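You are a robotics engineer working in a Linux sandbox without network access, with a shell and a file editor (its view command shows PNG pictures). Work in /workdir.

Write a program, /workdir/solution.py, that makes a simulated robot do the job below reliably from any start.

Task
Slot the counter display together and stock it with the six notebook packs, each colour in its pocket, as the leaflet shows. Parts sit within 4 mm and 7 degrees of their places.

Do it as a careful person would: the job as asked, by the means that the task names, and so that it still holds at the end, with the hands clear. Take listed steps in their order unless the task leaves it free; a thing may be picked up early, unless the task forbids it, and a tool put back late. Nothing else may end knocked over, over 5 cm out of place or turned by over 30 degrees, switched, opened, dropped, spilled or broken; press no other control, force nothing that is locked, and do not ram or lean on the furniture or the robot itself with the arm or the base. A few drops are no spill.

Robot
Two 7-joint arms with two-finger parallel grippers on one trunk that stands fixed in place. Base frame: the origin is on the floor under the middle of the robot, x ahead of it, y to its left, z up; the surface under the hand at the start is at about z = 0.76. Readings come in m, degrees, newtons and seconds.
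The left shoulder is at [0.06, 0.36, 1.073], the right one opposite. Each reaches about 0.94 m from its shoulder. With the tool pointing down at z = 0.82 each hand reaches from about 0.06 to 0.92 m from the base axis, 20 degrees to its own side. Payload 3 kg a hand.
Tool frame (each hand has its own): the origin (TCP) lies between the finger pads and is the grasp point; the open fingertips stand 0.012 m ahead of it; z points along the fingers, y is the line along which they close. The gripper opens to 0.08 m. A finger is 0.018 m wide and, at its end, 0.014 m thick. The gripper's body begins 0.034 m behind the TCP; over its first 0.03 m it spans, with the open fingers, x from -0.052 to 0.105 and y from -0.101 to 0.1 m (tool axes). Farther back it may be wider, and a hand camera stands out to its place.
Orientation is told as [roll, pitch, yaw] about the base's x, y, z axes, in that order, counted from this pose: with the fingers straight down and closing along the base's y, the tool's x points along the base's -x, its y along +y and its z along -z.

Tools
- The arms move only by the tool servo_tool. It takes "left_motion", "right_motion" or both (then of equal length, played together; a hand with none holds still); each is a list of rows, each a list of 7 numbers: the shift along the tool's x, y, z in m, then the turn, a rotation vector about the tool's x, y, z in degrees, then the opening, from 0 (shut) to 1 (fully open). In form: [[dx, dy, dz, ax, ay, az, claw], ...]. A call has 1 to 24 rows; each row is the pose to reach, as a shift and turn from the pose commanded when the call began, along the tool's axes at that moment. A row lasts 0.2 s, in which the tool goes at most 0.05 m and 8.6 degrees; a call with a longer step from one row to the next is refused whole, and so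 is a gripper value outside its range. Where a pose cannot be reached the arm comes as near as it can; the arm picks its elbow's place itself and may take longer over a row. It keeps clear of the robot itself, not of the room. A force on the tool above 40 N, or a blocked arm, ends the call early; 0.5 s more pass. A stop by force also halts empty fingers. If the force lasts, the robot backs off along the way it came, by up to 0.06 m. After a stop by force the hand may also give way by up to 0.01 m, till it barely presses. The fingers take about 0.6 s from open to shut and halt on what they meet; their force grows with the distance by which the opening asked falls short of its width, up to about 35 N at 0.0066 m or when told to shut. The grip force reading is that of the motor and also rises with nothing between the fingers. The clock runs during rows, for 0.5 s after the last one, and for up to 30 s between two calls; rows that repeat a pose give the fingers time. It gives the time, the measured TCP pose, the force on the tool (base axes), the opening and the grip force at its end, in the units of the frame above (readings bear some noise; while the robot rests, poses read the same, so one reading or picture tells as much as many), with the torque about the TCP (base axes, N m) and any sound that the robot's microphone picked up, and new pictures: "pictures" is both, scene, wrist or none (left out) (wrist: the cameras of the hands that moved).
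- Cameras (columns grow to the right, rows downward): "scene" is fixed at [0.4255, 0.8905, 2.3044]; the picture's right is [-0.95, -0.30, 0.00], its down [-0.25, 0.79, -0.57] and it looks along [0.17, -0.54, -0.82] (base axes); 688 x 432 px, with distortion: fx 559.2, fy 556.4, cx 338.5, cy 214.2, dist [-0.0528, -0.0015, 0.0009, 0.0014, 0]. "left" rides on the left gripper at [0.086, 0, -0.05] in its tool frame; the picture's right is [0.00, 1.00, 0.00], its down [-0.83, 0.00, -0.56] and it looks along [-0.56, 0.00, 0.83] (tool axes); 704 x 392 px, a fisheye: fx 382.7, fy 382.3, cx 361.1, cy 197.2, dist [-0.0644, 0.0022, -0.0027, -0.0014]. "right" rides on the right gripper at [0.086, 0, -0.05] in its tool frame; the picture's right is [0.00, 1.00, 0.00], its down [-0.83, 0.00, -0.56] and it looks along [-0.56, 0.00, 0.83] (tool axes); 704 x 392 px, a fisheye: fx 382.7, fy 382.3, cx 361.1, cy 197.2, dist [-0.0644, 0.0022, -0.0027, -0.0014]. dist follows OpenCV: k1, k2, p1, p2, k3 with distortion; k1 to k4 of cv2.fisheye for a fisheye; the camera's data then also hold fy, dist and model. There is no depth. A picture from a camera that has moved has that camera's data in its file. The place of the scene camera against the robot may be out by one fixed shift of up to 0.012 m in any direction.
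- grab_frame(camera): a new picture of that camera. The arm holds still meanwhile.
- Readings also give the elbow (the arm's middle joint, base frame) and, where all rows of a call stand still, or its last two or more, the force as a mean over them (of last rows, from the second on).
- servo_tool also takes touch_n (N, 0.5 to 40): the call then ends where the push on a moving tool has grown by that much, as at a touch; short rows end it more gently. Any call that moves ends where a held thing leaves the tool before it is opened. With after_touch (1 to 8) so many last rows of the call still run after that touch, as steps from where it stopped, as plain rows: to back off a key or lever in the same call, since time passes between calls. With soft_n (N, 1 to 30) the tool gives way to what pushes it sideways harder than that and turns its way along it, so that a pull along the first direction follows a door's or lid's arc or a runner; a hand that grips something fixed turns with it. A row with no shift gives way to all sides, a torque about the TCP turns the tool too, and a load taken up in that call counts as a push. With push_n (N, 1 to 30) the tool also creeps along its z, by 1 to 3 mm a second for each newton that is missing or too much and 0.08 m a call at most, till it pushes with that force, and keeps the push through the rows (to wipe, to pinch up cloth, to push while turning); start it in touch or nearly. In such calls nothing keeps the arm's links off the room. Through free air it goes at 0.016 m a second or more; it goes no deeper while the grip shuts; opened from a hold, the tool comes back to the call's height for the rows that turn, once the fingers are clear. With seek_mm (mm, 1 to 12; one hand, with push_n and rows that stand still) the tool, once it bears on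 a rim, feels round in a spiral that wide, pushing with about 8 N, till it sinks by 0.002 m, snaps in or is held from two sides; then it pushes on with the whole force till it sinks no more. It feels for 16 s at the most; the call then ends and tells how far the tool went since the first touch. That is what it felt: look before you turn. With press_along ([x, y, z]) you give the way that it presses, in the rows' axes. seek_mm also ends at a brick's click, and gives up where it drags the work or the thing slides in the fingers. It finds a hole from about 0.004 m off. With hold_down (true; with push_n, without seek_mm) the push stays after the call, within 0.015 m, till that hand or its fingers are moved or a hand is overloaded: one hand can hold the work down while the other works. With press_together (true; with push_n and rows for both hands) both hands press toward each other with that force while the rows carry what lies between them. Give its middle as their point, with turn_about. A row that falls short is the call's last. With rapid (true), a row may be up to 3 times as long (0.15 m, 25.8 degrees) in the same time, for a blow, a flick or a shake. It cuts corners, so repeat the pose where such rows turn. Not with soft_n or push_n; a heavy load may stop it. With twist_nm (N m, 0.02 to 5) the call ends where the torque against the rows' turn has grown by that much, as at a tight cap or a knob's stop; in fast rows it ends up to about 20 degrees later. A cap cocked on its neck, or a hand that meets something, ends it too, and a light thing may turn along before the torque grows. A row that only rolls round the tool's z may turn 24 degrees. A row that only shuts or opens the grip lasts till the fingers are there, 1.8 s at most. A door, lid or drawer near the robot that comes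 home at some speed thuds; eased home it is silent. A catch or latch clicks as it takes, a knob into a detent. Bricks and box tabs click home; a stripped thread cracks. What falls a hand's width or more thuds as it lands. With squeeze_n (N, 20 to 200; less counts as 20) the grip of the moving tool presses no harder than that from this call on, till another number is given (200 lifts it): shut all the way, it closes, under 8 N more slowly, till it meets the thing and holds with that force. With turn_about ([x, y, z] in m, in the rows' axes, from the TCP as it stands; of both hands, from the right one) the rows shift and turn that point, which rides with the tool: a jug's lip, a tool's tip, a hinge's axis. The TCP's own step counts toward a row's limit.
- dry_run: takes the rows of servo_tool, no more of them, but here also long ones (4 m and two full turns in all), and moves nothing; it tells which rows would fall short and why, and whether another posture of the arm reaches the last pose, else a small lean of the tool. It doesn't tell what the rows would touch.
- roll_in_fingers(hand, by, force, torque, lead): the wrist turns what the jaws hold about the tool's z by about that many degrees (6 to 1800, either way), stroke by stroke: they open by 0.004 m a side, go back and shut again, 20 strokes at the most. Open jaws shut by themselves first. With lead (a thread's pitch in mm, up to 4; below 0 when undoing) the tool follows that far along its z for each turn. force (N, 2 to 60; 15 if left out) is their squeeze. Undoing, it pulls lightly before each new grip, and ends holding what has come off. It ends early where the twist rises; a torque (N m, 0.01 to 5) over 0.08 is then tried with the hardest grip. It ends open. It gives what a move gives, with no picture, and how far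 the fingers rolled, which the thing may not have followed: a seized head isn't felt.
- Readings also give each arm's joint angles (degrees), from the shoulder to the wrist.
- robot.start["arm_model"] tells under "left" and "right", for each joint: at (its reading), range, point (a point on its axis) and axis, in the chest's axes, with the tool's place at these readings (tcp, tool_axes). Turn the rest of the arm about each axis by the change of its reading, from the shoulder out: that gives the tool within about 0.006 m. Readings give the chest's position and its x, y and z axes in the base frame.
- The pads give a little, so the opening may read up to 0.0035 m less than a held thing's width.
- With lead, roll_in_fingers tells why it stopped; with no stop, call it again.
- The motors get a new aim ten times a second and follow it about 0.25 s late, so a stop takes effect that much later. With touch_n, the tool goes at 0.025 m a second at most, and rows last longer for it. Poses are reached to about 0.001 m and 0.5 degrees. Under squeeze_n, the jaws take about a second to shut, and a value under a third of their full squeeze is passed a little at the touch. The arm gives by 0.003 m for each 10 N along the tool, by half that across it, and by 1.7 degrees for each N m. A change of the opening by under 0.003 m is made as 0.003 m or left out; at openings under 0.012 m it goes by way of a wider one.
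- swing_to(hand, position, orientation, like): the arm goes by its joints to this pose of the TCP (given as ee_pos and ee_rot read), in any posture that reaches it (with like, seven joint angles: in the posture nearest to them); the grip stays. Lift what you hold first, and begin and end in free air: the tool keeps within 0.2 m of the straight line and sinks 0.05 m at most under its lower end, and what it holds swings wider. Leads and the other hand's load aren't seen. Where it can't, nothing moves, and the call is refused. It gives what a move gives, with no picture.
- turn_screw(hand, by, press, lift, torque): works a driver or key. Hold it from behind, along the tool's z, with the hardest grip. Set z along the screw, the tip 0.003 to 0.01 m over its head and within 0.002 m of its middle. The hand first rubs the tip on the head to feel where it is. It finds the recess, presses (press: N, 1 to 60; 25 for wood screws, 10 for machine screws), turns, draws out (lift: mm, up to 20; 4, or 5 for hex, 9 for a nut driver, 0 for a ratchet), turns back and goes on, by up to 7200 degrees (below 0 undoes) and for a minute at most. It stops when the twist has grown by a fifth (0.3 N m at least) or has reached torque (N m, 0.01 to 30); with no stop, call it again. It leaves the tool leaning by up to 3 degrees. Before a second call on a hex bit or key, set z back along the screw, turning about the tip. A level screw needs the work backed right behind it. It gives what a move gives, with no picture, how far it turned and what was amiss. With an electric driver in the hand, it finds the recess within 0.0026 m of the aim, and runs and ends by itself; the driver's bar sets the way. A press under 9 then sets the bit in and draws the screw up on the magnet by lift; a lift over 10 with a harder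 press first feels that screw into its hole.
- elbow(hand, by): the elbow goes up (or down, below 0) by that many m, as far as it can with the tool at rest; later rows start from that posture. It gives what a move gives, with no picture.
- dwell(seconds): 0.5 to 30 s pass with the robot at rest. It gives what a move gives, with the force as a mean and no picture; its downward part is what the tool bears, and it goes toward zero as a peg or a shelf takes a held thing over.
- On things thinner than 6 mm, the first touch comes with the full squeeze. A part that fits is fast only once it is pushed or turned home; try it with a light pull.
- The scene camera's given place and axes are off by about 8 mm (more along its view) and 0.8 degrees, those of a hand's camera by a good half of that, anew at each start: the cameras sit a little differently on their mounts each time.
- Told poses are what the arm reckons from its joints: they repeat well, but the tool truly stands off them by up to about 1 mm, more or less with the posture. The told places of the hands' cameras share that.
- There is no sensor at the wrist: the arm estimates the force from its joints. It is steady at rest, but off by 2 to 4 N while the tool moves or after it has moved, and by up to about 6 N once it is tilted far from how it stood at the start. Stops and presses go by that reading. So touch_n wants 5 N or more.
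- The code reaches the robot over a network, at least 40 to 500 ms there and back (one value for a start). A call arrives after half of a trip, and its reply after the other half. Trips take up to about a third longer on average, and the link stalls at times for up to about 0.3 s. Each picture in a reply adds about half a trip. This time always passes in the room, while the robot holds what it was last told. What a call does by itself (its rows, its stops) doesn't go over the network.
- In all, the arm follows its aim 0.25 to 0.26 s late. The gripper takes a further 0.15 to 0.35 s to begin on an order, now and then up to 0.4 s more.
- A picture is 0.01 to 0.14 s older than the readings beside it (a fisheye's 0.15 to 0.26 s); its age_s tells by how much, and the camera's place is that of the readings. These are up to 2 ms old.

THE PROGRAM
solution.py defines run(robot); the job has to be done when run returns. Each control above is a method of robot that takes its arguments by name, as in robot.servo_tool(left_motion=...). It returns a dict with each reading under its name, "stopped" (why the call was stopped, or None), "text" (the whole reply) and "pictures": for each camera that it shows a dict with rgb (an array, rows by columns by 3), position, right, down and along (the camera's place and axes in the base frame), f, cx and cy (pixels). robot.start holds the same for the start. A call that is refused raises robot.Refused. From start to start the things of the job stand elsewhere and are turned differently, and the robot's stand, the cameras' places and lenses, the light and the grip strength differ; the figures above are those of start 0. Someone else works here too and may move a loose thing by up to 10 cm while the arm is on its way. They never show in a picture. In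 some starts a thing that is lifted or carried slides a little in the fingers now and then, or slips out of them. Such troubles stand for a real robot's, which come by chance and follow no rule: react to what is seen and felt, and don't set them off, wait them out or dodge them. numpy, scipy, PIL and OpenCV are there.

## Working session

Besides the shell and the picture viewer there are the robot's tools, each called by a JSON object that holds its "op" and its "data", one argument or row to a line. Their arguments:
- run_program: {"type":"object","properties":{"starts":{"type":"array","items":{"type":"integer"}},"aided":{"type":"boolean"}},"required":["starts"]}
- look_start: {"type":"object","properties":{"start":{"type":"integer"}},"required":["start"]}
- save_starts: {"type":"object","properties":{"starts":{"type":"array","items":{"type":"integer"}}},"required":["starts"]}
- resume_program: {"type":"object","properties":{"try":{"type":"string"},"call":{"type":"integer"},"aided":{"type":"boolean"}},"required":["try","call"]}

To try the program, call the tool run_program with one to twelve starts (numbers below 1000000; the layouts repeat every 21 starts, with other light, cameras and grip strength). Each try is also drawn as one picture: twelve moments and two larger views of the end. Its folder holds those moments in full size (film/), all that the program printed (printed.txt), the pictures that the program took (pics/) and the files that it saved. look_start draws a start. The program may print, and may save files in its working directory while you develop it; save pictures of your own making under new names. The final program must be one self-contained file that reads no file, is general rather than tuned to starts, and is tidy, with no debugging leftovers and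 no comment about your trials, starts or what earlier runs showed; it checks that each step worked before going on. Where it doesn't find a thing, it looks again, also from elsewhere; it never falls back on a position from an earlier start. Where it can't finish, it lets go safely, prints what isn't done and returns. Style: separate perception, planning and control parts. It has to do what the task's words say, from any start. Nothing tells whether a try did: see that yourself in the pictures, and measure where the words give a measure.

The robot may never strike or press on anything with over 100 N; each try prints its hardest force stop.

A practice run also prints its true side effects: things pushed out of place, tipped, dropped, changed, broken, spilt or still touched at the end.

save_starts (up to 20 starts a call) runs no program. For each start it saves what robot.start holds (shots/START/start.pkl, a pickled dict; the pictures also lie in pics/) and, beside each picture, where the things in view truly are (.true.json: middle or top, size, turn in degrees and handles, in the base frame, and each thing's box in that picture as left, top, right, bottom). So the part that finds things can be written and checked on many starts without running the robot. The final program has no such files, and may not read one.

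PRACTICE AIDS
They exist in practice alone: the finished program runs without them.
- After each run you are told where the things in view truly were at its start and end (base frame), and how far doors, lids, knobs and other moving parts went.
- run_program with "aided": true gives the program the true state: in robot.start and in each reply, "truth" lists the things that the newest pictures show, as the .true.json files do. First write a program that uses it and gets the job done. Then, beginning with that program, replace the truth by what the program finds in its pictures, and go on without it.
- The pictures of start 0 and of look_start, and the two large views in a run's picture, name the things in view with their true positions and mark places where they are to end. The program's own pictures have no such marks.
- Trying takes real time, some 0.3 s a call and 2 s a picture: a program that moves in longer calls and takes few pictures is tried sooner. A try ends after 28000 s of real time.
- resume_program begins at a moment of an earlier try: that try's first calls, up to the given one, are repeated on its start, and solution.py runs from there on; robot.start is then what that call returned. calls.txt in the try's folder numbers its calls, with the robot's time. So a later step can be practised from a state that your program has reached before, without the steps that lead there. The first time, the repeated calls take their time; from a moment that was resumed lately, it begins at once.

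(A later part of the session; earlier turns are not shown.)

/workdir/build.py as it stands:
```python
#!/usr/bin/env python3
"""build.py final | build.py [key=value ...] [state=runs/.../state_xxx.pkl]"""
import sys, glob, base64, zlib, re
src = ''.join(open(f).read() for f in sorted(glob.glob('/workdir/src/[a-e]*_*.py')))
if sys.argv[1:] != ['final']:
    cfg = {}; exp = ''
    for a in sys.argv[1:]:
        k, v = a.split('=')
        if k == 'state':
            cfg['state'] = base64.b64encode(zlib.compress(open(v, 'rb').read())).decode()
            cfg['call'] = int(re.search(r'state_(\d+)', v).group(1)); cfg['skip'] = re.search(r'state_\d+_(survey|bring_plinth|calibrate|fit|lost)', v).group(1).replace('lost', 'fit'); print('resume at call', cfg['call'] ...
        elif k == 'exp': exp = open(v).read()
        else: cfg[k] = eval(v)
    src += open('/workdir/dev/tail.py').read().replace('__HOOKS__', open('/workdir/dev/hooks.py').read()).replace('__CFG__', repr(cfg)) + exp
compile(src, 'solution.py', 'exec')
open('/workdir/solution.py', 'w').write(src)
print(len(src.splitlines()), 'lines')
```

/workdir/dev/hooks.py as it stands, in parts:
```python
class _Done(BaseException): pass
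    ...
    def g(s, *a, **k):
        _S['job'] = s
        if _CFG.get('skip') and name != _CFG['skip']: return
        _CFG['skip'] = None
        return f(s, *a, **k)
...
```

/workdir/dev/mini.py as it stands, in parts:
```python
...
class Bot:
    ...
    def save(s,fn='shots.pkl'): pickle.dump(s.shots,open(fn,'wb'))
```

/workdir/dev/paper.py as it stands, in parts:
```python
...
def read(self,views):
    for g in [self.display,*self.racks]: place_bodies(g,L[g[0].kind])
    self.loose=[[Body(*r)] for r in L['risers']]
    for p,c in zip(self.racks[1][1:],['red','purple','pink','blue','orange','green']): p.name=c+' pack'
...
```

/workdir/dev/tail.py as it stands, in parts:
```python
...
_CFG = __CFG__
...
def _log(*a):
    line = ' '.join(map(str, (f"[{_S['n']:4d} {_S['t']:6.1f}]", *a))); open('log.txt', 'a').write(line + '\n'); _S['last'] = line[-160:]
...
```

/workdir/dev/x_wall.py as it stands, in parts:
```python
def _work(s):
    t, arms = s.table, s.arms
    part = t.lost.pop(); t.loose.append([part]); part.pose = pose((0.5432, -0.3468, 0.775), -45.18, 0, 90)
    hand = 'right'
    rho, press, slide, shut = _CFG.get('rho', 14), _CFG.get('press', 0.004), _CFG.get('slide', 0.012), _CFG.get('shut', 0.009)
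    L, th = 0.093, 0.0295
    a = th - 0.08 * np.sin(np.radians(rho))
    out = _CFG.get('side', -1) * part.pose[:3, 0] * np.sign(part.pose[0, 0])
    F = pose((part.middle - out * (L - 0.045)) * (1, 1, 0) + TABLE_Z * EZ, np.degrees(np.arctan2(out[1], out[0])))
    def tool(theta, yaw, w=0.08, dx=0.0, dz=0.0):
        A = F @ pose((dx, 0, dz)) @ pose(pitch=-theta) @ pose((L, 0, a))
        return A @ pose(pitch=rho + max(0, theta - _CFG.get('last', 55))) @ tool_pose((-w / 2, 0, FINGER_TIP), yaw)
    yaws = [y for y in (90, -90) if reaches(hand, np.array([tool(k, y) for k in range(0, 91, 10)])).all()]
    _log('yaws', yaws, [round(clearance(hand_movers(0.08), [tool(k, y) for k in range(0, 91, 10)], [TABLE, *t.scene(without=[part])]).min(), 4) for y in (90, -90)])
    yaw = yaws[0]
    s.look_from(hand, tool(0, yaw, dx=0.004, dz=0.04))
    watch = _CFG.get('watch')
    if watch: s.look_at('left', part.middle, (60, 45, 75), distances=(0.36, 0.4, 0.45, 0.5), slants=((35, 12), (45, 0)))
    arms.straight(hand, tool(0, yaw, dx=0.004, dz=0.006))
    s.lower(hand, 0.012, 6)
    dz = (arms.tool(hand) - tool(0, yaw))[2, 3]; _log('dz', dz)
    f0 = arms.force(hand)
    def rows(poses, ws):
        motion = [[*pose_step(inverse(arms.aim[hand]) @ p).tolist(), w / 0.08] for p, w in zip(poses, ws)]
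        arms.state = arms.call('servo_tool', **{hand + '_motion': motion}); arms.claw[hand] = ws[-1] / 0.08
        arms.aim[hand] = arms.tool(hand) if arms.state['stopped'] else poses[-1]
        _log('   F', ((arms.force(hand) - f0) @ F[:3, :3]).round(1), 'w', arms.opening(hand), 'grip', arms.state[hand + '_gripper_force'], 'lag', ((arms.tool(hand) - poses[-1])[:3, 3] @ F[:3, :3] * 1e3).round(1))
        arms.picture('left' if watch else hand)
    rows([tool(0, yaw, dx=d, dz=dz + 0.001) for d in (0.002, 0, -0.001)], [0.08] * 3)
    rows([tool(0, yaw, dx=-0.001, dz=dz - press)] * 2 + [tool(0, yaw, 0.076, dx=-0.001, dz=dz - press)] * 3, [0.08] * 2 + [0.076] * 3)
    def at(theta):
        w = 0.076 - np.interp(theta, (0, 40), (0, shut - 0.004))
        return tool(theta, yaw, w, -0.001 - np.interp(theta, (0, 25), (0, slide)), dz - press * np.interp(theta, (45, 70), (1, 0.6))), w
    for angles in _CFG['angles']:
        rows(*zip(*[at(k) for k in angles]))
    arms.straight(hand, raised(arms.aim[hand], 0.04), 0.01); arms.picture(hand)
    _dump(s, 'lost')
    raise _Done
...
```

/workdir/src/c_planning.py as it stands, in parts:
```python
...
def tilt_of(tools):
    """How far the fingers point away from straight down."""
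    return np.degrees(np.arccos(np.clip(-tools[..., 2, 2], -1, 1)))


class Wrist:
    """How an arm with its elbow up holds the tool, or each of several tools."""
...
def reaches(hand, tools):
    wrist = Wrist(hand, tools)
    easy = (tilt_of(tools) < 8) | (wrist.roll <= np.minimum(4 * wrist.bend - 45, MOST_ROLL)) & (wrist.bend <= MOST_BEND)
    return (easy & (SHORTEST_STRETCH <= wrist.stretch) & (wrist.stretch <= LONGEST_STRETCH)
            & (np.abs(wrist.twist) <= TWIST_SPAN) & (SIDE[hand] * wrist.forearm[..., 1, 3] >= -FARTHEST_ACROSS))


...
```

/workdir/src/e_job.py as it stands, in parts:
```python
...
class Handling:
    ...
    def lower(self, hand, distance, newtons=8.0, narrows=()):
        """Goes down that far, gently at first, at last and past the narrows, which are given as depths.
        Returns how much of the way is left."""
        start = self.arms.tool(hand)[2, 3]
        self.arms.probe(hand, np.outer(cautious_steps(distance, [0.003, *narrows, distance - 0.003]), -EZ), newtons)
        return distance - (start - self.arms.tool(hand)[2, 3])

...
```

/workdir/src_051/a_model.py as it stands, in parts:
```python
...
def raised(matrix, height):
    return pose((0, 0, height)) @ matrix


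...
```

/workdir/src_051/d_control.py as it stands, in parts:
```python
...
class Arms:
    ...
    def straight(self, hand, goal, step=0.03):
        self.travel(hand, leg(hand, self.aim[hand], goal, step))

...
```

```bash
cd /workdir && cat src/c_planning.py | tail -n +381
```

```text
    by way of the table or of the other hand."""
    grasp = plan_grasp(part, scene, goal)
    if grasp is not None and not part.snags:
        return grasp
    options, others = ways_to_take(part, all_grasps(part.kind), scene), [body for body in scene if body is not part]
    direct = next((grasp for grasp, _ in goal.ways(options)), None)
    options = [grasp for grasp in options if grasp.cost + 6 < cost_of(direct)]
    if not options:
        return direct
    takers = [grasp for grasp, _ in goal.ways(all_grasps(part.kind))]
    givers = options[:6] + options[6::1 + len(options) // 30]
    stops = [] if direct else plan_stops(part, goal, others)
    ways = itertools.chain((grasp for stop in stops for grasp, _ in stop.ways(options)),
                           (giver for giver in givers if any(meetings(giver, takers, others))),
                           (giver for giver in givers[:12] if any(relays(giver, takers, others))))
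    return next(ways, direct)


def plan_stops(part, goal, scene):
    """The ways to stand a riser or a pack on the table for a new grip: first those from which it can
    go to the goal, then those from which it can go to one of these."""
    turns = {"pack": [pose()], "low riser": [pose(), pose(pitch=90)],
             "tall riser": [pose(), pose(pitch=90), pose(roll=90)]}.get(part.kind, [])
    spots = [spot for spot in table_spots(np.array([0.5, 0, TABLE_Z]), (-0.45, 0.45)) if not yaw_of(spot)]
    rooms = clearance([Body("spot", np.eye(4), Shape().block(0.1, 0.1, 0.15))], spots, scene, 0.1)
    sides = np.array([spot[1, 3] for spot in spots])
    spots = [spots[np.argmax(np.where(side * sides > 0.1, rooms, -1) - 0.01 * np.abs(sides))] for side in SIDE.values()]
    places = [come_to_rest(part.shape, spot @ pose(yaw=yaw) @ turn @ pose(-part.shape.middle))
              for spot in spots for turn in turns for yaw in range(0, 180 if part.reversible else 360, 45)]
    stops = [Goal(part, place, scene) for place in places if room_for(part, place, scene)[0] >= 0.015]

    def grips(ways):
        return {(grasp.hand, grasp.grip.tobytes()): grasp.cost for grasp, _ in ways[::-1]}

    offers, found = {stop: grips(stop.ways(all_grasps(part.kind), 0.003, APPROACH)) for stop in stops}, []
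    wanted = grips(goal.ways(all_grasps(part.kind))) if stops else {}
    for _ in range(2):
        costs = {stop: min((cost + wanted[key] for key, cost in offer.items() if key in wanted), default=np.inf)
                 for stop, offer in offers.items() if stop not in found}
        level = sorted((stop for stop in costs if costs[stop] < np.inf), key=costs.get)
        wanted = {key: cost + costs[stop] for stop in level[::-1] for key, cost in offers[stop].items()}
        found += level
    return found


MEETINGS = np.array([pose((x, y, z), yaw, pitch, roll) for x in (0.45, 0.55, 0.68) for y in (0, 0.13, -0.13)
                     for z in (0.93, 1.02, 1.12) for yaw in both_ways(0, 30) for pitch in both_ways(0, 25)
                     for roll in both_ways(0, 20)])


def meetings(giver, takers, scene):
    """The ways in which one hand can offer its part so that the other gets one of the takers' grasps:
    each as that grasp and the part's pose."""
    part = giver.part
    giving = [body for back in (0, 0.04) for body in hand_bodies(backed_off(giver.grip, back), giver.gape)]
    wrist = apply(giver.grip, (0, 0, -WRIST_TO_TCP))
    takers = [grasp for grasp in takers if grasp.hand != giver.hand
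              and np.linalg.norm(apply(grasp.grip, (0, 0, -WRIST_TO_TCP)) - wrist) > WRISTS_APART]
    takers = with_room(takers, np.eye(4), giving, (0, 0.035, STAND_OFF), HANDS_APART, HANDS_APART + 0.006)
    for taker in takers[:6] + takers[6::1 + len(takers) // 14]:
        grips = {grasp.hand: grasp.grip for grasp in (giver, taker)}
        across = unit(apply(grips["left"], (0, 0, -WRIST_TO_TCP)) - apply(grips["right"], (0, 0, -WRIST_TO_TCP)))
        up = -grips["left"][:3, 2] - grips["right"][:3, 2] + 0.05 * grips["left"][:3, 0] + 0.04 * grips["right"][:3, 0]
        up = unit(up - (up @ across) * across)
        frame = pose((giver.grip + taker.grip)[:3, 3] / 2)
        frame[:3, :3] = np.transpose([np.cross(across, up), across, up])
        places = MEETINGS @ inverse(frame)
        able, strain = np.ones(len(places), bool), 3 * places[:, 2, 3] + 2 * np.abs(places[:, 1, 3])
        for hand, back in itertools.product(HANDS, (0, STAND_OFF)):
            tools = backed_off(places @ grips[hand], back)
            arm = Wrist(hand, tools)
            able &= reaches(hand, tools) & (tilt_of(tools) < 100)
            strain += (tilt_of(tools) / 70) ** 2 + ((arm.bend - 70) / 70) ** 2 + (arm.twist / TWIST_SPAN) ** 4
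        movers = [Body(part.kind, np.eye(4)), *giving, *hand_bodies(backed_off(taker.grip, 0.03), FULL_OPENING)]
        places = places[able][np.argsort(strain[able])[:60]]
        places = places[clearance(movers, places, [*scene, TABLE]) >= 0.05]
        if len(places):
            yield taker.changed(part=part), places[0]


def relays(giver, takers, scene):
    """The meetings after which the first hand can take the part back with one of the takers' grasps."""
    firm = [grasp for grasp in all_grasps(giver.part.kind) if grasp.depth > 0.02]
    return (meeting for meeting in meetings(giver, firm, scene) if any(meetings(meeting[0], takers, scene)))


def cautious_steps(distance, narrows):
    """Steps along a way; they are shortest round the depths at which something may be met."""
    depths = np.linspace(0, distance, int(np.ceil(max(distance, 0) / 0.0011)) + 1)[1:]
    near = np.abs(depths[:, None] - narrows).min(1) < 0.0045
    return depths[near | (np.arange(len(depths))[::-1] % 3 == 0)]


POST_LEAN, POST_INSET = 8.0, 0.003


def post_corner(hand):
    """Toward which corner of its hole a post is led: the back one on the hand's own side."""
    return np.array([-SIDE[hand], 1.0, 0])


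def entering_pose(kind, place, hand):
    """How a part goes down toward its place: a panel with its back corner first, a post leaning
    with one corner well inside the hole, and a part for a pocket a little off the back wall."""
    if kind == "panel":
        corner = pose((0.07, 0, 0))
        return place @ corner @ pose(pitch=2.5) @ inverse(corner)
    if kind == "post":
        way = post_corner(hand)
        corner = pose(place[:3, 3] + way * POST_SIDE / 2)
        return corner @ step_pose([*-way * POST_INSET, *np.cross(EZ, way) * POST_LEAN]) @ inverse(corner) @ place
    return pose((0, -0.0015 * (kind in POCKETED), 0)) @ place


def plan_true_up(post, place, scene, hands):
    """A wide grasp round the top of a leaning post, were it upright, that closes along its lean."""
    closing = np.argmax(np.abs((inverse(place) @ post.pose)[:2, 2]))
    options = [grasp.changed(width=0.032) for grasp in all_grasps("post")
               if grasp.hand in hands and abs(grasp.grip[closing, 1]) > 0.9 and grasp.grip[2, 3] > POST_LENGTH - 0.02]
    return next(iter(usable(options, place, scene, (0, STAND_OFF))), None)


def looking_pose(target, bearing, distance, dip=CAMERA_DIP, tilt=0.0):
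    """The tool's pose whose camera sees the target from that far, along that bearing and dip."""
    tool = tool_pose((0, 0, 0), bearing, -tilt)
    ray = pose(yaw=bearing, pitch=dip)[:3, 0]
    return pose(target - distance * ray - apply(tool, CAMERA_IN_TOOL)) @ tool


def plan_lookout(hand, target, bearings, scene, keep_off=(), distances=(0.24, 0.28, 0.32, 0.36, 0.4, 0.45),
                 slants=((45, 0), (35, 12), (60, 0))):
    """Where an empty hand can stand to see the target: near to it, and along a liked bearing."""
    options = itertools.product(enumerate(bearings), enumerate(distances), enumerate(slants))
    movers = hand_movers(FULL_OPENING)
    for (_, bearing), (_, distance), (_, slant) in sorted(options, key=lambda o: sum(rank for rank, _ in o)):
        tool = looking_pose(target, bearing, distance, *slant)
        if (reaches(hand, tool) and tool[2, 3] > TABLE_Z + 0.06 and clearance(movers, tool, scene)[0] >= 0.03
                and clearance(movers, tool, keep_off, 0.08)[0] >= 0.07):
            return tool
    return None


TABLE_FRONT = 0.39                              # no thing is set down nearer than this
SITE_X, SITE_YAW = 0.53, -90.0
SITE_SHIFT, SITE_TURN = 0.018, 6.0              # how near to the site is near enough
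TURNING_ROOM = 0.055                            # the plinth is turned this much nearer, away from the racks


def plan_site(plinth, scene):
    """Where the display is to be built: facing the robot, in reach of both hands, clear of the racks."""
    sites = [pose((SITE_X, y, TABLE_Z), SITE_YAW) for y in np.arange(-0.12, 0.121, 0.01)]
    deep = Body("plinth", pose((0, 0.05, 0)), Shape().block(*plinth.shape.size[:2] + (0, 0.1), PLINTH_TOP))
    room = clearance([deep], sites, scene, 0.06)
    return sites[int(np.argmax(room - 0.2 * np.abs([site[1, 3] for site in sites])))]


def turn_to(place, goal):
    return wrap(yaw_of(goal) - yaw_of(place))


def swept_by(plinth, site):
    """The room that the plinth takes on its way to the site, and with the fingertips that turn it there."""
    shift, turn = site[:3, 3] - plinth.pose[:3, 3], turn_to(plinth.pose, site)
    wide = Shape().block(*plinth.shape.size[:2] + 0.04 * (abs(turn) > SITE_TURN), PLINTH_TOP)
    return ([Body("plinth", pose(shift * share) @ plinth.pose) for share in np.linspace(0, 1, 6)]
            + [Body("plinth", site @ pose(yaw=-turn * share), wide) for share in np.linspace(0, 1, 2 + int(abs(turn) / 12))])


def leading(flags):
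    """How many of the flags are set, from the first one on."""
    return int(np.argmin(np.r_[flags, False]))


def free_run(hand, tools, scene):
    """The first of these poses, as far as the shut hand and its arm have reach and room."""
    tools = np.array(tools)
    free = (clearance(hand_movers(0.0), tools, scene, 0.01) >= 0.008) & (arm_room(hand, tools, scene) >= 0.01)
    return tools[:leading(reaches(hand, tools) & free)]


def plan_drag(plinth, site, scene):
    """Fingertips on the plinth's leading rim draw it toward the site; it lags a little behind them.
    Returns the hand and its poses."""
    shift = 1.06 * (site[:3, 3] - plinth.pose[:3, 3])
    heading, rim = unit(shift @ plinth.pose[:3, :3]), plinth.shape.size[:2] / 2 - 0.017
    point = apply(plinth.pose, heading / np.max(np.abs(heading[:2]) / rim) + (PLINTH_TOP + FINGER_TIP) * EZ)
    runs = [(hand, free_run(hand, [tool_pose(point + shift * share, yaw * SIDE[hand])
                                   for share in np.linspace(0, 1, 20)], scene))
            for hand, yaw in itertools.product(HANDS, (-90, -45, -135, 0))]
    return max(((hand, run) for hand, run in runs if len(run) > 3), default=None,
               key=lambda option: len(option[1]) - Wrist(option[0], option[1][0]).stretch)


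def plan_carry(plinth, site, scene):
    """Both hands take the plinth between their shut fingertips, and turn and slide it toward the site as far as they
    can. At its long sides they keep apart by pushing near opposite corners, which serves only to turn it.
    Returns each hand's poses, which begin and end clear of the plinth, and its last pose."""
    turn, half, shift = turn_to(plinth.pose, site), plinth.shape.size / 2, site[:3, 3] - plinth.pose[:3, 3]
    places = np.array([pose(shift * min(1, share * max(1, abs(turn) / 30))) @ plinth.pose @ pose(yaw=turn * share)
                       for share in np.linspace(0, 1, 3 + int(abs(turn) / 3 + np.linalg.norm(shift) / 0.01))])

    def hold(hand, out, lever):
        point, options = out * half + np.sign(turn) * lever * np.cross(EZ, out) + (0.014 + FINGER_TIP) * EZ, []
        for yaw in range(0, 360, 30):
            finger = np.abs(out @ pose(yaw=yaw)[:3, :3]) @ (0.009, 0.016, 0)
            pressing, clear = (places @ tool_pose(point + out * (finger + gap), yaw) for gap in (-0.0035, 0.011))
            options.append((min(len(free_run(hand, tools, scene)) for tools in (pressing, clear)), pressing, clear))
        return max(options, key=lambda option: option[0] + SIDE[hand] * option[1][option[0] // 2, 1, 0])

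    plans, holds = [], [(EX, 0), (EX, 0.04), (EX, 0.07)] + [(EY, 0.085), (EY, 0.11)] * bool(abs(turn) >= SITE_TURN)
    for (out, lever), sign in itertools.product(holds, (1, -1)):
        counts, pressing, clear = zip(*(hold(hand, sign * SIDE[hand] * out, lever) for hand in HANDS))
        count = min(*counts, leading(arms_apart(*pressing) >= ARMS_APART))
        if count >= 3 and pressing[0][0, 1, 3] > pressing[1][0, 1, 3]:
            paths = [[*(blend(off[0], on[0], share) for share in (0.35, 0.65, 0.85, 1)), *on[:count], on[count - 1], off[count - 1]]
                     for on, off in zip(pressing, clear)]
            plans.append((dict(zip(HANDS, paths)), places[count - 1]))
    return max(plans, key=lambda plan: len(plan[0]["left"]), default=None)


def plan_touch(part, shifts, scene):
    """A hand and its poses, to draw the part through these shifts with a fingertip on its leading half."""
    for lead in (0.02, 0.035, 0):
        over = part.middle + lead * unit(shifts[-1, :3, 3]) + 0.3 * EZ
        shares = [free_share(point, (point - 0.6 * EZ)[None], part, 0.003)[0]
                  for point in over + 0.007 * np.array([EX, EY, -EX, -EY])]
        if max(shares) == 1:
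            continue
        top = over + (FINGER_TIP - 0.6 * min(shares) - 0.003) * EZ
        for hand, tilt, yaw in itertools.product(sorted(HANDS, key=lambda hand: -SIDE[hand] * top[1]),
                                                 (0, 15, 30), range(0, 360, 30)):
            path = shifts @ tool_pose(top, yaw, -tilt)
            if len(free_run(hand, path, scene)) == len(path):
                return hand, path
    return None


def plan_nudge(part, scene, handy):
    """A part that cannot be gripped where it lies is drawn to a place where it is handy, along a way
    on which it does not tip over. Returns the hand and its poses."""
    others, flat = [body for body in scene if body is not part], come_to_rest(part.shape, part.pose)
    size, least = part.shape.size, min(0.008, room_for(part, part.pose, others)[0] - 0.001)
    ways = [pose(yaw=yaw)[:3, :3] @ flat[:3, np.argmin(np.abs(flat[2, :3]) - size)] for yaw in range(0, 360, 30)]
    ways = [way for way in ways if np.max(np.abs(way @ flat[:3, :3]) / size) * (np.abs(flat[2, :3]) @ size) < 0.62]
    for distance, way in itertools.product((0.02, 0.04, 0.06, 0.08, 0.11, 0.14, 0.18, 0.23), ways):
        shifts, moved = np.array([pose(way * distance * share) for share in np.linspace(0, 1, 11)]), copy.copy(part)
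        moved.pose = shifts[-1] @ flat
        if (moved.middle[0] >= TABLE_FRONT and room_for(part, shifts @ part.pose, others).min() >= least
                and room_for(part, moved.pose, others)[0] >= 0.008):
            plan = plan_touch(part, shifts, others)
            if plan and handy(moved, others):
                return plan
    return None


def table_spots(near, span):
    """Places on the strip of table in front of the racks, the nearest first."""
    spots = [pose((x, y, TABLE_Z), yaw) for x in np.arange(TABLE_FRONT, 0.6, 0.025) for y in np.arange(*span, 0.025)
             for yaw in (0, 90) if (y > span[0] + 0.04 if yaw else x > TABLE_FRONT + 0.02)]
    return sorted(spots, key=lambda spot: np.linalg.norm(spot[:3, 3] - near))


def plan_aside(hold, held, scene):
    """A free spot for a part that is held in that pose, with its lowest face on the table."""
    level = come_to_rest(hold.part.shape, held)
    middle = apply(level, hold.part.shape.middle)
    places = np.array(table_spots(middle, (-0.6, 0.6))) @ pose((-middle[0], -middle[1], -TABLE_Z)) @ level
    rooms = room_for(hold.part, places, scene)
    return next((place for margin in (0.055, 0.02) for place in places[rooms >= margin]
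                 if usable([hold], place, scene)), None)


SMALL_PULL, SMALL_TURN = 0.04, 20.0             # well short of putting a rack out of place


def plan_pull(rack, home, scene):
    """Where a rack is to be drawn so that its parts can be taken. The board rack goes back to its
    home later; the others stay, and are drawn only a little."""
    base, origin, yaw = rack[0], home[:3, 3], yaw_of(home)
    if base.kind == "post stand":
        way = unit((SHOULDER["left" if origin[1] > 0 else "right"] - origin) * (1, 1, 0))
        turn = np.clip(wrap(np.degrees(np.arctan2(way[1], way[0])) + 90 - yaw, 180), -SMALL_TURN, SMALL_TURN)
        places = (pose(origin + way * SMALL_PULL * shift, yaw + turn * share)
                  for shift in (1, 0.75, 0.5) for share in (1, 0.5, 0))
    else:
        pulls = np.arange(0.025, 0.24, 0.01) if base.kind == "board rack" else (0.03, SMALL_PULL)
        places = (home @ pose((0, -pull, 0)) for spare in (0.03, 0.012, 0.002) for pull in pulls
                  if all_handy(rack, home @ pose((0, spare - pull, 0)), scene))
    place = next((place for place in places if room_for(base, place, scene)[0] >= 0.008
                  and plan_handle(rack, place, scene)), base.pose)
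    distance, angle = gap_between(base.pose, place)
    return place if distance > 0.005 or angle > 4 else None


def all_handy(rack, place, scene):
    """Whether the rack's parts could be taken from straight above, were it at that place."""
    motion = place @ inverse(rack[0].pose)
    return all(usable([grasp for grasp in plain_grasps(part.kind) if tilt_of(grasp.grip) < 1], motion @ as_gripped(part), scene)
               for part in rack[1:])


def plan_handle(rack, place, scene):
    """The foremost part by which the rack can be slid to that place, and the grasp for it."""
    for part in sorted(rack[1:], key=lambda part: part.middle[0]):
        options = ways_to_take(part, plain_grasps(part.kind), [*scene, *rack])
        for grasp in usable(options, place @ inverse(rack[0].pose) @ as_gripped(part), scene):
            return grasp.changed(part=part)
    return None
```

```bash
cd /workdir && python - <<'E'
import re
s=open('dev/x_wall.py').read()
s=s.replace("    yaws = [y for y in (90, -90) if reaches(hand, np.array([tool(k, y) for k in range(0, 91, 10)])).all()]\n",
"""    for y in (90, -90):
        tt = np.array([tool(k, y) for k in range(0, 91, 10)]); w = Wrist(hand, tt)
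        _log(y, reaches(hand, tt).astype(int), 'tilt', tilt_of(tt).round(), 'str', w.stretch.round(2), 'bend', w.bend.round(), 'roll', w.roll.round(), 'twist', w.twist.round())
    yaws = sorted((90, -90), key=lambda y: -reaches(hand, np.array([tool(k, y) for k in range(0, 91, 10)])).sum())
""")
open('dev/x_wall.py','w').write(s)
E
python build.py goon=1 state=runs/042_start13/state_0042_lost.pkl exp=dev/x_wall.py watch=1 side=1 "angles=[(3,7,11,15),(20,25,30),(35,40,45),(50,55,60),(65,70,75),(80,85,88)]"
```

```text
resume at call 42
3172 lines
```

{"op": "resume_program", "data": {
  "try": "042_start13",
  "call": 42,
  "aided": true
}}

```text
start 13: the program ran to its end; ended at 135 s after 13 calls; force stops 1, the hardest at 52 N; side effects: none; picture: runs/055_start13/film.png
truly, at the start (base frame, m): display plinth middle [0.747, 0.031, 0.773], turned -91.0 degrees; stepped side panel middle [0.753, 0.398, 0.842], turned -87.0 degrees; stepped side panel middle [0.793, 0.4, 0.842], turned -87.0 degrees; stepped side panel middle [0.832, 0.402, 0.842], turned -87.0 degrees; price board middle [0.593, 0.38, 0.788], turned -87.0 degrees; low cross board middle [0.673, 0.385, 0.803], turned -87.0 degrees; high cross board middle [0.713, 0.387, 0.818], turned -87.0 degrees; tall cross board middle [0.873, 0.395, 0.833], turned -87.0 degrees; low riser middle [0.566, 0.045, 0.775], turned 84.0 degrees; low riser middle [0.511, 0.157, 0.775], turned 20.0 degrees; tall riser middle [0.54, -0.163, 0.79], turned -40.0 degrees; tall riser middle [0.474, 0.071, 0.79], turned 14.0 degrees; blue notebook pack middle [0.724, -0.351, 0.839], turned -81.0 degrees; orange notebook pack middle [0.764, -0.214, 0.839], turned -81.0 degrees; red notebook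 pack middle [0.645, -0.232, 0.839], turned -81.0 degrees; green notebook pack middle [0.783, -0.342, 0.839], turned -81.0 degrees
truly, at the end (base frame, m): display plinth middle [0.747, 0.031, 0.773], turned -91.0 degrees; stepped side panel middle [0.753, 0.398, 0.842], turned -87.0 degrees; stepped side panel middle [0.793, 0.4, 0.842], turned -87.0 degrees; stepped side panel middle [0.832, 0.402, 0.842], turned -87.0 degrees; price board middle [0.593, 0.38, 0.788], turned -87.0 degrees; low cross board middle [0.673, 0.385, 0.803], turned -87.0 degrees; high cross board middle [0.713, 0.387, 0.818], turned -87.0 degrees; tall cross board middle [0.873, 0.395, 0.833], turned -87.0 degrees; low riser middle [0.566, 0.045, 0.775], turned 84.0 degrees; low riser middle [0.511, 0.157, 0.775], turned 20.0 degrees; tall riser middle [0.54, -0.163, 0.79], turned -40.0 degrees; tall riser middle [0.474, 0.071, 0.79], turned 14.0 degrees; blue notebook pack middle [0.724, -0.351, 0.839], turned -81.0 degrees; orange notebook pack middle [0.764, -0.214, 0.839], turned -81.0 degrees; red notebook pack middle [0.491, -0.399, 0.775], turned -45.0 degrees; green notebook pack middle [0.783, -0.342, 0.839], turned -81.0 degrees
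Giving up: the right hand was stopped in row 2 (right hand): the force on the tool passed its limit at 52 N (the readings are from after the stop); the commanded pose is now the measured one. Not in place: panel, panel, panel, price board, low board, high board, tall board, low riser, low riser, tall riser, tall riser, blue pack, orange pack, red pack, green pack, pink pack, purple pack, post, post, header.
: [-0.27, 0.06, 0.02] left_gripper_width: 0.08 left_gripper_force: 0.0 left_joint angles: [35.8, 26.1, 26.6, 107.9, -18.3, 37.5, 12.1] left_elbow: [0.2051, 0.20
```

```bash
cd /workdir && cut -c1-260 runs/055_start13/log.txt | head -40; cat runs/055_start13/calls.txt | tail -15 | cut -c1-200; ls runs/055_start13/pics | tail
```

```text
[  42  104.2] 90 [1 1 1 0 0 0 0 0 0 0] tilt [14.  4.  6. 16. 26. 36. 41. 41. 41. 41.] str [0.4  0.36 0.34 0.4  0.4  0.37 0.35 0.34 0.33 0.33] bend [33. 21. 11. 14. 18. 26. 32. 33. 34. 34.] roll [ 16.   7.  19.  41.  74.  96. 100.  98.  96.  95.] twist [-23. -1
[  42  104.2] -90 [1 0 0 0 0 0 0 0 0 0] tilt [14.  4.  6. 16. 26. 36. 41. 41. 41. 41.] str [0.4  0.36 0.34 0.4  0.4  0.37 0.35 0.34 0.33 0.33] bend [33. 21. 11. 14. 18. 26. 32. 33. 34. 34.] roll [ 16.   7.  19.  41.  74.  96. 100.  98.  96.  95.] twist [ 157. 
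[  42  104.2] yaws [90, -90] [np.float64(0.006), np.float64(0.006)]
[  49  121.3]    . servo_tool {} STOP row 2 (right hand): the force on the tool passed its limit a r [ 0.5013 -0.4088  0.8114] F[1.7, -0.6, 2.3] w0.0796
[  49  121.3]   Trouble: the right hand was stopped in row 2 (right hand): the force on the tool passed its limit at 52 N (the readings are from after the stop); the commanded pose is now the measured one
[  49  121.3] TRAVEL FAIL right (500.4 -407.9 831.7 | 14.03 -0.09 44.78) -> (500.3 -407.9 797.5 | 14.00 0.00 44.82) at (501.3 -408.8 811.4 | 13.90 -0.20 44.70) q [-8.2, 13.7, 0.1, 140.2, 14.0, 38.0, -64.7] -> [-8.4, 16.9, 0.4, 139.7, 14.7, 35.3, -65.6] wrist 0
[  55  134.9] end; cpu 0
41 104.0 s servo_tool
42 104.2 s grab_frame
43 109.7 s servo_tool
44 113.0 s servo_tool
45 113.3 s grab_frame
46 118.5 s servo_tool
47 119.6 s servo_tool
48 119.9 s grab_frame
49 121.3 s servo_tool
50 122.6 s servo_tool
51 124.0 s servo_tool
52 125.3 s servo_tool
53 126.4 s servo_tool
54 131.7 s servo_tool
55 134.9 s servo_tool
056_left.json
056_left.png
060_right.json
060_right.png
064_left.json
064_left.png
```

```bash
cd /workdir && python - <<'E'
from PIL import Image
ims=[Image.open(f'runs/055_start13/pics/{n}.png') for n in ('060_right','064_left')]
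W=Image.new('RGB',(1408,784*2))
for i,im in enumerate(ims): W.paste(im.resize((1408,784)),(0,784*i))
W.save('v/a.png')
E
```

```text
(no output)
```

View /workdir/v/a.png

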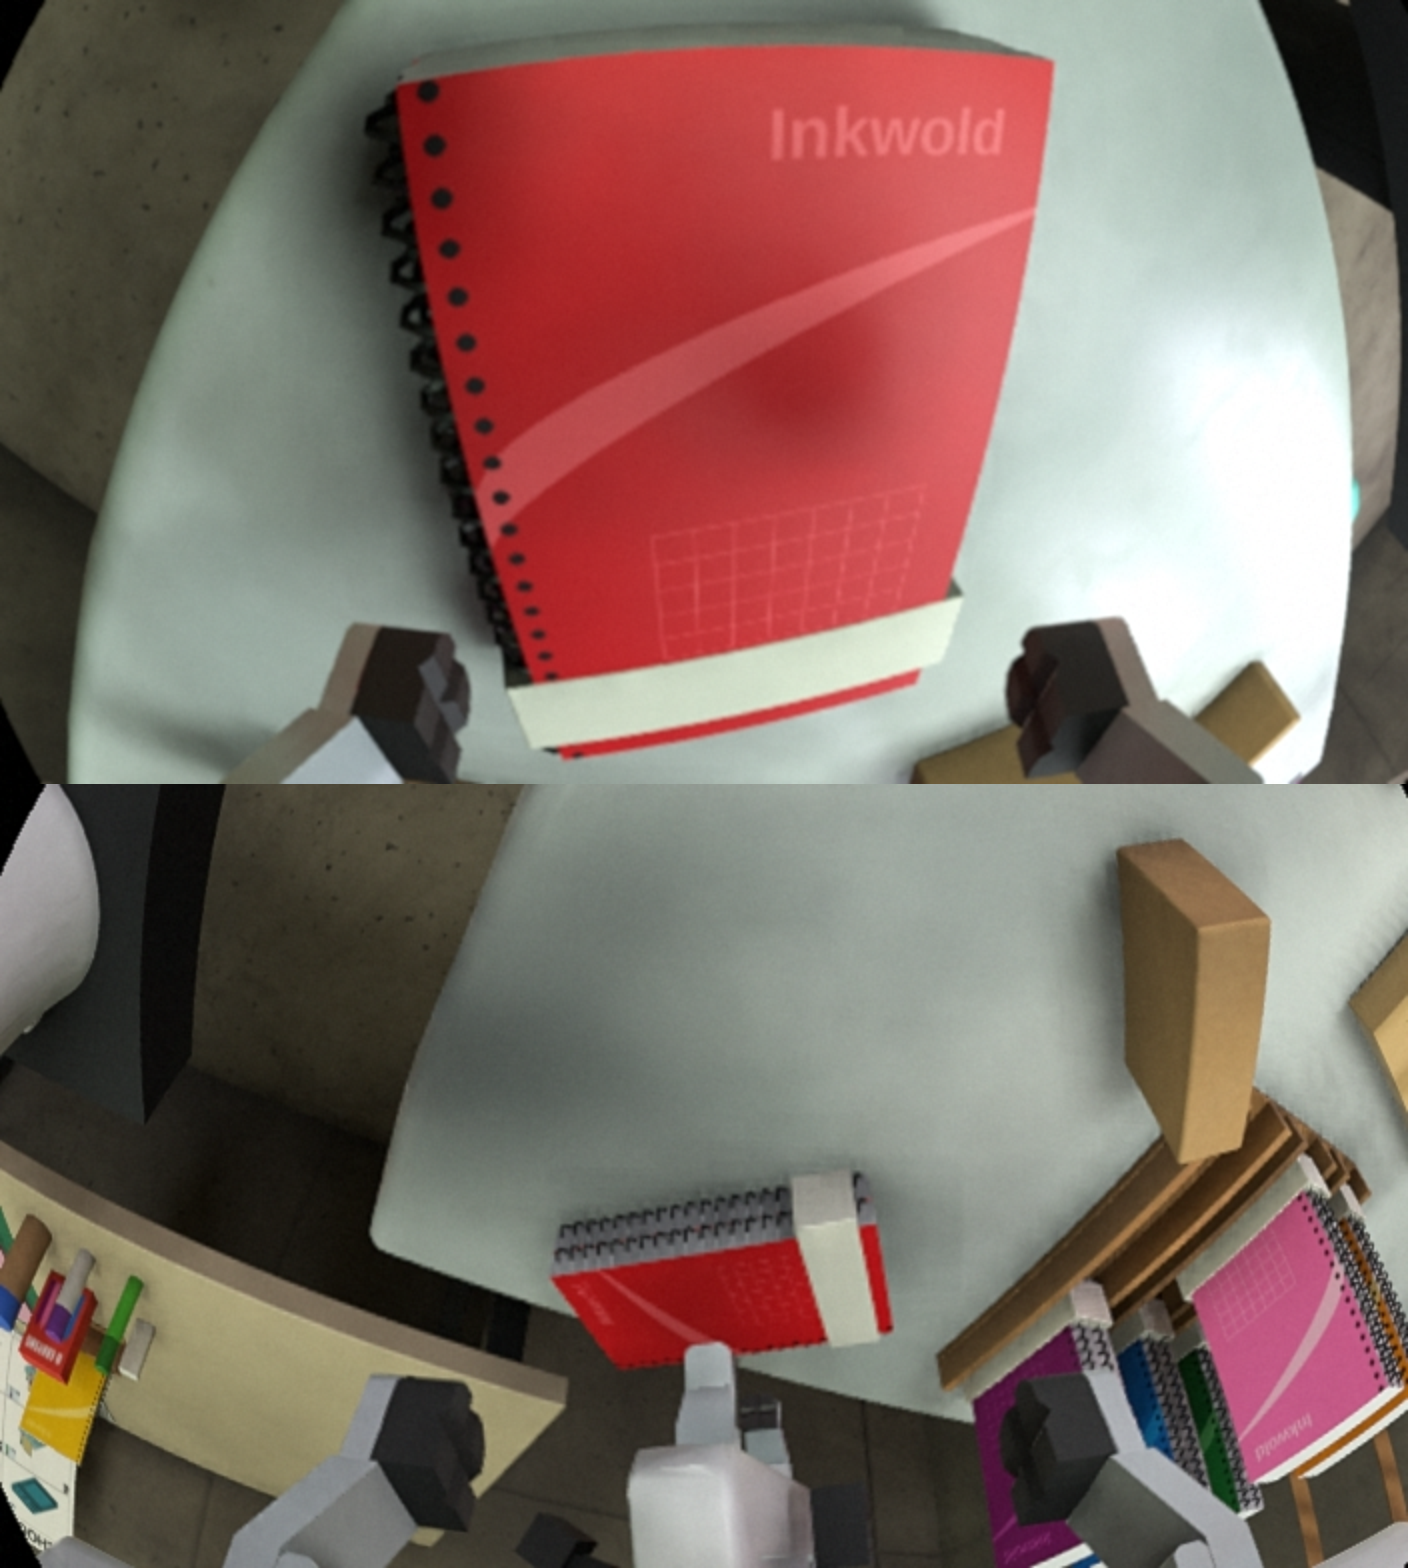

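```bash
cd /workdir && sed -i 's/L, th = 0.093, 0.0295/L, th = 0.1, 0.03/; s/out \* (L - 0.045)/out * (L - 0.05)/' dev/x_wall.py && python - <<'E'
s=open('dev/x_wall.py').read()
s=s.replace("    arms.straight(hand, tool(0, yaw, dx=0.004, dz=0.006))\n    s.lower(hand, 0.012, 6)\n","    arms.straight(hand, tool(0, yaw, dx=0.005, dz=0.028))\n    s.lower(hand, 0.034, 6)\n")
s=s.replace("for d in (0.002, 0, -0.001)","for d in (0.003, 0.001, -0.001)")
open('dev/x_wall.py','w').write(s)
E
python build.py goon=1 state=runs/042_start13/state_0042_lost.pkl exp=dev/x_wall.py watch=1 side=1 "angles=[(3,7,11,15),(20,25,30),(35,40,45),(50,55,60),(65,70,75),(80,85,88)]"
```

```text
resume at call 42
3172 lines
```

{"op": "resume_program", "data": {
  "try": "042_start13",
  "call": 42,
  "aided": true
}}

```text
start 13: the program ran to its end; ended at 159 s after 35 calls; force stops 0; side effects: none; picture: runs/056_start13/film.png
truly, at the start (base frame, m): display plinth middle [0.747, 0.031, 0.773], turned -91.0 degrees; stepped side panel middle [0.753, 0.398, 0.842], turned -87.0 degrees; stepped side panel middle [0.793, 0.4, 0.842], turned -87.0 degrees; stepped side panel middle [0.832, 0.402, 0.842], turned -87.0 degrees; price board middle [0.593, 0.38, 0.788], turned -87.0 degrees; low cross board middle [0.673, 0.385, 0.803], turned -87.0 degrees; high cross board middle [0.713, 0.387, 0.818], turned -87.0 degrees; tall cross board middle [0.873, 0.395, 0.833], turned -87.0 degrees; low riser middle [0.566, 0.045, 0.775], turned 84.0 degrees; low riser middle [0.511, 0.157, 0.775], turned 20.0 degrees; tall riser middle [0.54, -0.163, 0.79], turned -40.0 degrees; tall riser middle [0.474, 0.071, 0.79], turned 14.0 degrees; blue notebook pack middle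 [0.724, -0.351, 0.839], turned -81.0 degrees; orange notebook pack middle [0.764, -0.214, 0.839], turned -81.0 degrees; red notebook pack middle [0.645, -0.232, 0.839], turned -81.0 degrees; green notebook pack middle [0.783, -0.342, 0.839], turned -81.0 degrees
truly, at the end (base frame, m): display plinth middle [0.747, 0.031, 0.773], turned -91.0 degrees; stepped side panel middle [0.753, 0.398, 0.842], turned -87.0 degrees; stepped side panel middle [0.793, 0.4, 0.842], turned -87.0 degrees; stepped side panel middle [0.832, 0.402, 0.842], turned -87.0 degrees; price board middle [0.593, 0.38, 0.788], turned -87.0 degrees; low cross board middle [0.673, 0.385, 0.803], turned -87.0 degrees; high cross board middle [0.713, 0.387, 0.818], turned -87.0 degrees; tall cross board middle [0.873, 0.395, 0.833], turned -87.0 degrees; low riser middle [0.566, 0.045, 0.775], turned 84.0 degrees; low riser middle [0.511, 0.157, 0.775], turned 20.0 degrees; tall riser middle [0.54, -0.163, 0.79], turned -40.0 degrees; tall riser middle [0.474, 0.071, 0.79], turned 14.0 degrees; blue notebook pack middle [0.724, -0.351, 0.839], turned -81.0 degrees; orange notebook pack middle [0.764, -0.214, 0.839], turned -81.0 degrees; red notebook pack middle [0.483, -0.39, 0.775], turned -45.0 degrees; green notebook pack middle [0.783, -0.342, 0.839], turned -81.0 degrees
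Giving up: the right hand fell short of its goal. Not in place: panel, panel, panel, price board, low board, high board, tall board, low riser, low riser, tall riser, tall riser, blue pack, orange pack, red pack, green pack, pink pack, purple pack, post, post, header.
: [-0.01, 0.05, 0.02] left_gripper_width: 0.08 left_gripper_force: 0.0 left_joint angles: [35.3, 25.0, 27.1, 108.0, -17.4, 38.6, 11.9] left_elbow: [0.2019, 0.21
```

```bash
cd /workdir && cut -c1-260 runs/056_start13/log.txt | head -40; ls runs/056_start13/pics | grep png | tail -12; python - <<'E'
from PIL import Image
import glob
fs=sorted(glob.glob('runs/056_start13/pics/*_left.png'))[-9:]
W=Image.new('RGB',(1500,3*390))
for i,f in enumerate(fs): W.paste(Image.open(f).crop((220,190,500,392)).resize((500,390)),(500*(i%3),390*(i//3)))
W.save('v/a.png')
E
```

```text
[  42  104.2] 90 [1 1 1 0 0 0 0 0 0 0] tilt [14.  4.  6. 16. 26. 36. 41. 41. 41. 41.] str [0.41 0.37 0.34 0.39 0.39 0.37 0.35 0.34 0.33 0.32] bend [33. 21. 11. 14. 18. 26. 32. 32. 33. 34.] roll [16.  7. 18. 41. 73. 95. 99. 97. 95. 93.] twist [-23. -13.  18.  9
[  42  104.2] -90 [1 0 0 0 0 0 0 0 0 0] tilt [14.  4.  6. 16. 26. 36. 41. 41. 41. 41.] str [0.41 0.37 0.34 0.39 0.39 0.37 0.35 0.34 0.33 0.32] bend [33. 21. 11. 14. 18. 26. 32. 32. 33. 34.] roll [16.  7. 18. 41. 73. 95. 99. 97. 95. 93.] twist [ 157.  167. -162
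[  42  104.2] yaws [90, -90] [np.float64(0.0065), np.float64(0.0065)]
[  50  125.0]    . servo_tool {'touch_n': 6} STOP row 17 (right hand): touch r [ 0.5049 -0.4125  0.7918] F[2.6, 0.5, 1.4] w0.0796
[  50  125.0]   lower 34.0 left 5.4
[  50  125.0] dz -0.0001666728913253257
[  51  126.3]    F [ 0.5 -0.1 -1.9] w 0.0798 grip 0.6 lag [-0.5 -0.1 -0.2]
[  53  128.4]    F [-5.  -1.9 10.7] w 0.0768 grip 3.2 lag [-0.6  0.9  4.8]
[  55  131.6]    F [ 0.1 -0.8 -0.6] w 0.073 grip 0.1 lag [-0.4  0.2  0.1]
[  57  133.5]    F [ 0.8 -2.2 -1.5] w 0.073 grip 0.1 lag [-0.4  0.7 -0.8]
[  59  135.2]    F [ 1.1 -0.1 -1.1] w 0.07 grip 0.1 lag [ 8.  -0.2 -3.9]
[  61  136.4]    F [ 1.1 -0.1 -1. ] w 0.07 grip 0.2 lag [ 28.3  -0.2 -12.4]
[  63  137.7]    F [-0.1 -0.  -1.1] w 0.07 grip 0.2 lag [ 52.2   0.1 -19.5]
[  65  138.9]    F [-0.5  0.4 -1.3] w 0.07 grip 0.1 lag [ 75.6  -0.1 -20.8]
[  68  142.1]   Trouble: the right hand fell short of its goal
[  68  142.1] TRAVEL FAIL right (417.2 -324.3 843.5 | -41.00 -0.00 44.82) -> (417.2 -324.3 883.5 | -41.00 0.00 44.82) at (469.8 -376.7 865.2 | -27.00 0.10 45.10) q [29.8, 12.6, -36.8, 150.8, -90.8, 7.8, 39.5] -> [30.2, 1.2, -35.9, 155.5, -82.5, 16.2, 28.4] wri
[  70  144.1]   Trouble: the left hand fell short of its goal
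[  70  144.1] TRAVEL FAIL left (390.9 -225.1 950.5 | -0.06 -12.00 -59.94) -> (386.7 -217.8 989.6 | -0.06 -12.00 -59.94) at (389.8 -223.0 959.8 | -0.20 -11.90 -59.80) q [35.8, 26.2, 26.6, 107.7, -18.2, 37.8, 12.4] -> [35.3, 25.0, 27.1, 108.0, -17.4, 38.6, 11.9]
[  72  146.0]   Trouble: the right hand fell short of its goal
[  72  146.0] TRAVEL FAIL right (469.8 -376.7 865.2 | -27.00 0.10 45.10) -> (457.0 -363.8 900.8 | -27.00 0.10 45.10) at (469.8 -376.8 864.9 | -26.90 0.10 45.10) q [30.2, 1.2, -35.9, 155.5, -82.3, 16.2, 28.3] -> [30.2, 1.2, -35.9, 155.5, -82.3, 16.2, 28.3] wris
[  77  159.1] end; cpu 0
056_left.png
060_right.png
064_left.png
069_left.png
071_left.png
073_left.png
076_left.png
078_left.png
080_left.png
082_left.png
085_left.png
```

View /workdir/v/a.png

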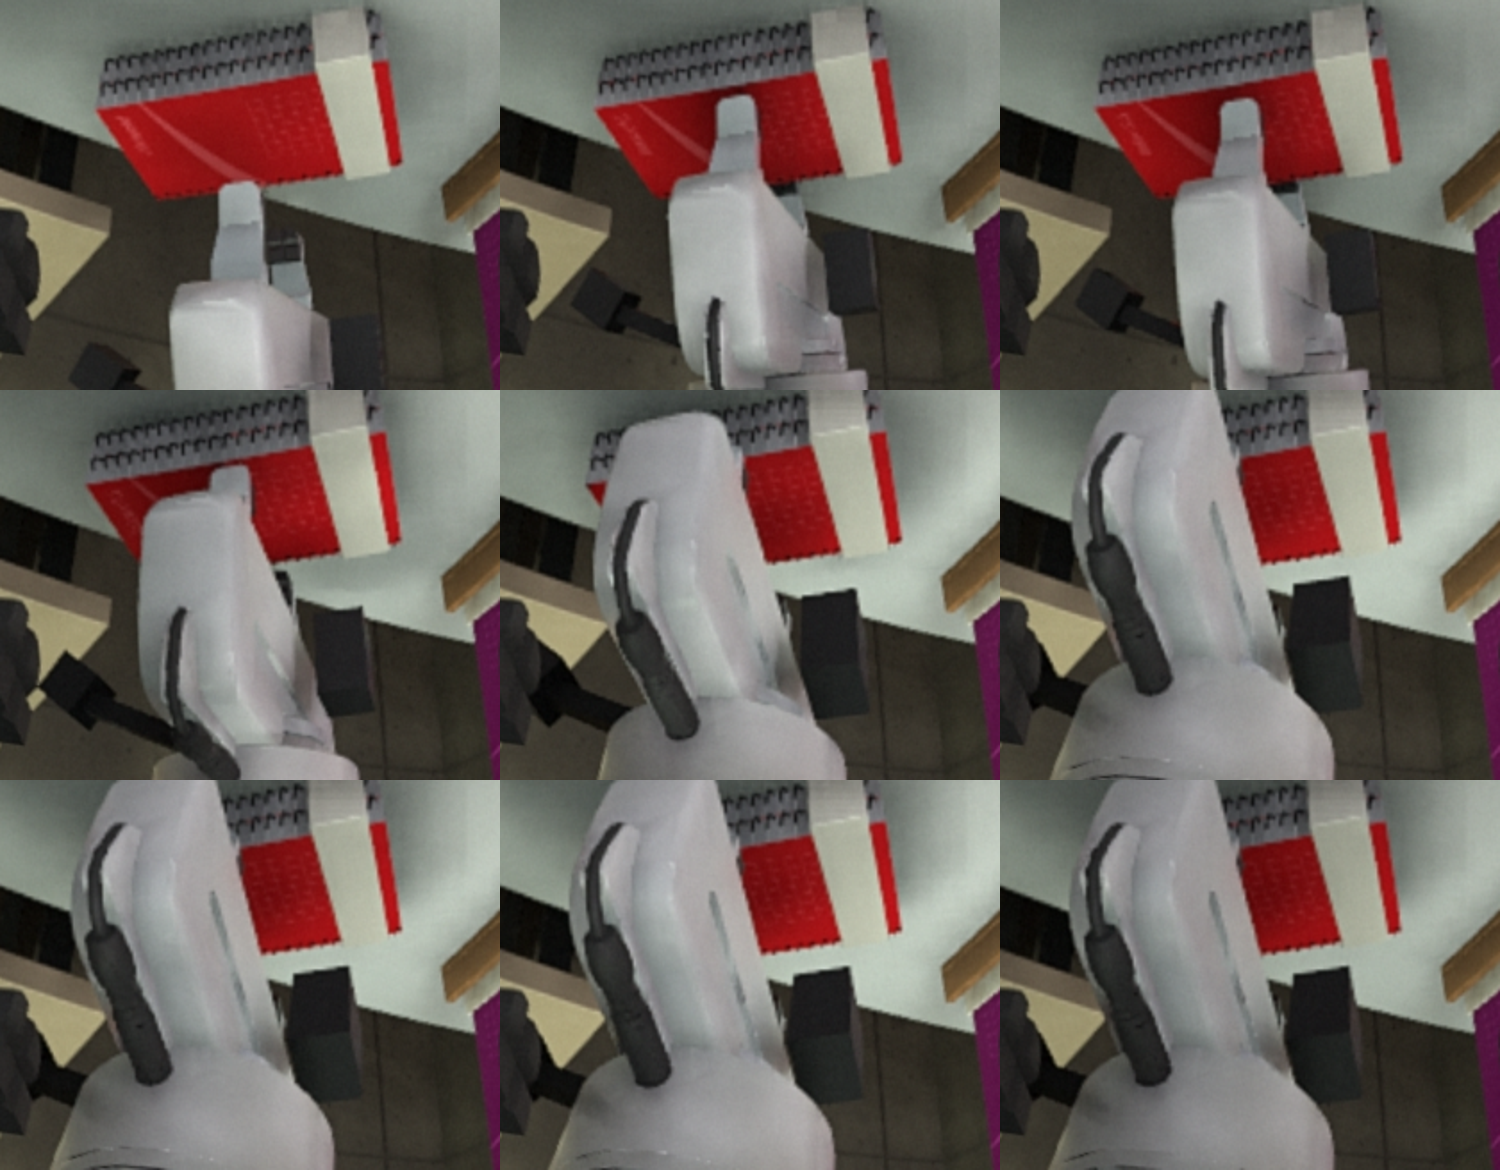

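```bash
cd /workdir && python - <<'E'
s=open('dev/x_wall.py').read()
a=s.index("    rows([tool(0, yaw, dx=-0.001, dz=dz - press)] * 2")
b=s.index("    arms.straight(hand, raised(arms.aim[hand], 0.04), 0.01)")
s=s[:a]+'''    for group in _CFG['prog']:
        rows([tool(th_, yaw, w / 1000, -x / 1000, dz - p / 1000) for th_, w, x, p in group], [g[1] / 1000 for g in group])
'''+s[b:]
open('dev/x_wall.py','w').write(s)
E
cat > dev/w.sh <<'E'
cd /workdir; r=$(ls -d runs/*_start13 | tail -1); grep -v "TRAVEL\|tilt" $r/log.txt | cut -c1-200 | head -40
python - $r <<'P'
from PIL import Image
import glob,sys
fs=sorted(glob.glob(sys.argv[1]+'/pics/*_right.png'))[-9:]
W=Image.new('RGB',(3*528,3*294))
for i,f in enumerate(fs): W.paste(Image.open(f).resize((528,294)),(528*(i%3),294*(i//3)))
W.save('v/a.png')
P
E
python build.py goon=1 state=runs/042_start13/state_0042_lost.pkl exp=dev/x_wall.py side=1 "prog=[[(0,80,1,5)]*2,[(0,80,3,5),(0,80,5,5),(0,80,7,5),(0,80,7,5)],[(0,74,7,5)]*4,[(1,74,8,5),(2,74,9,5),(3,74,10,5),(4,74,11,5)],[(5,71,12,5),(6,71,13,5),(7,71,14,5),(8,71,15,5)],[(10,71,16,5),(12,71,17,5),(14,71,18,5),(16,71,19,5)],[(19,68,20,5),(22,68,21,5),(25,68,22,5)]]"
```

```text
resume at call 42
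3168 lines
```

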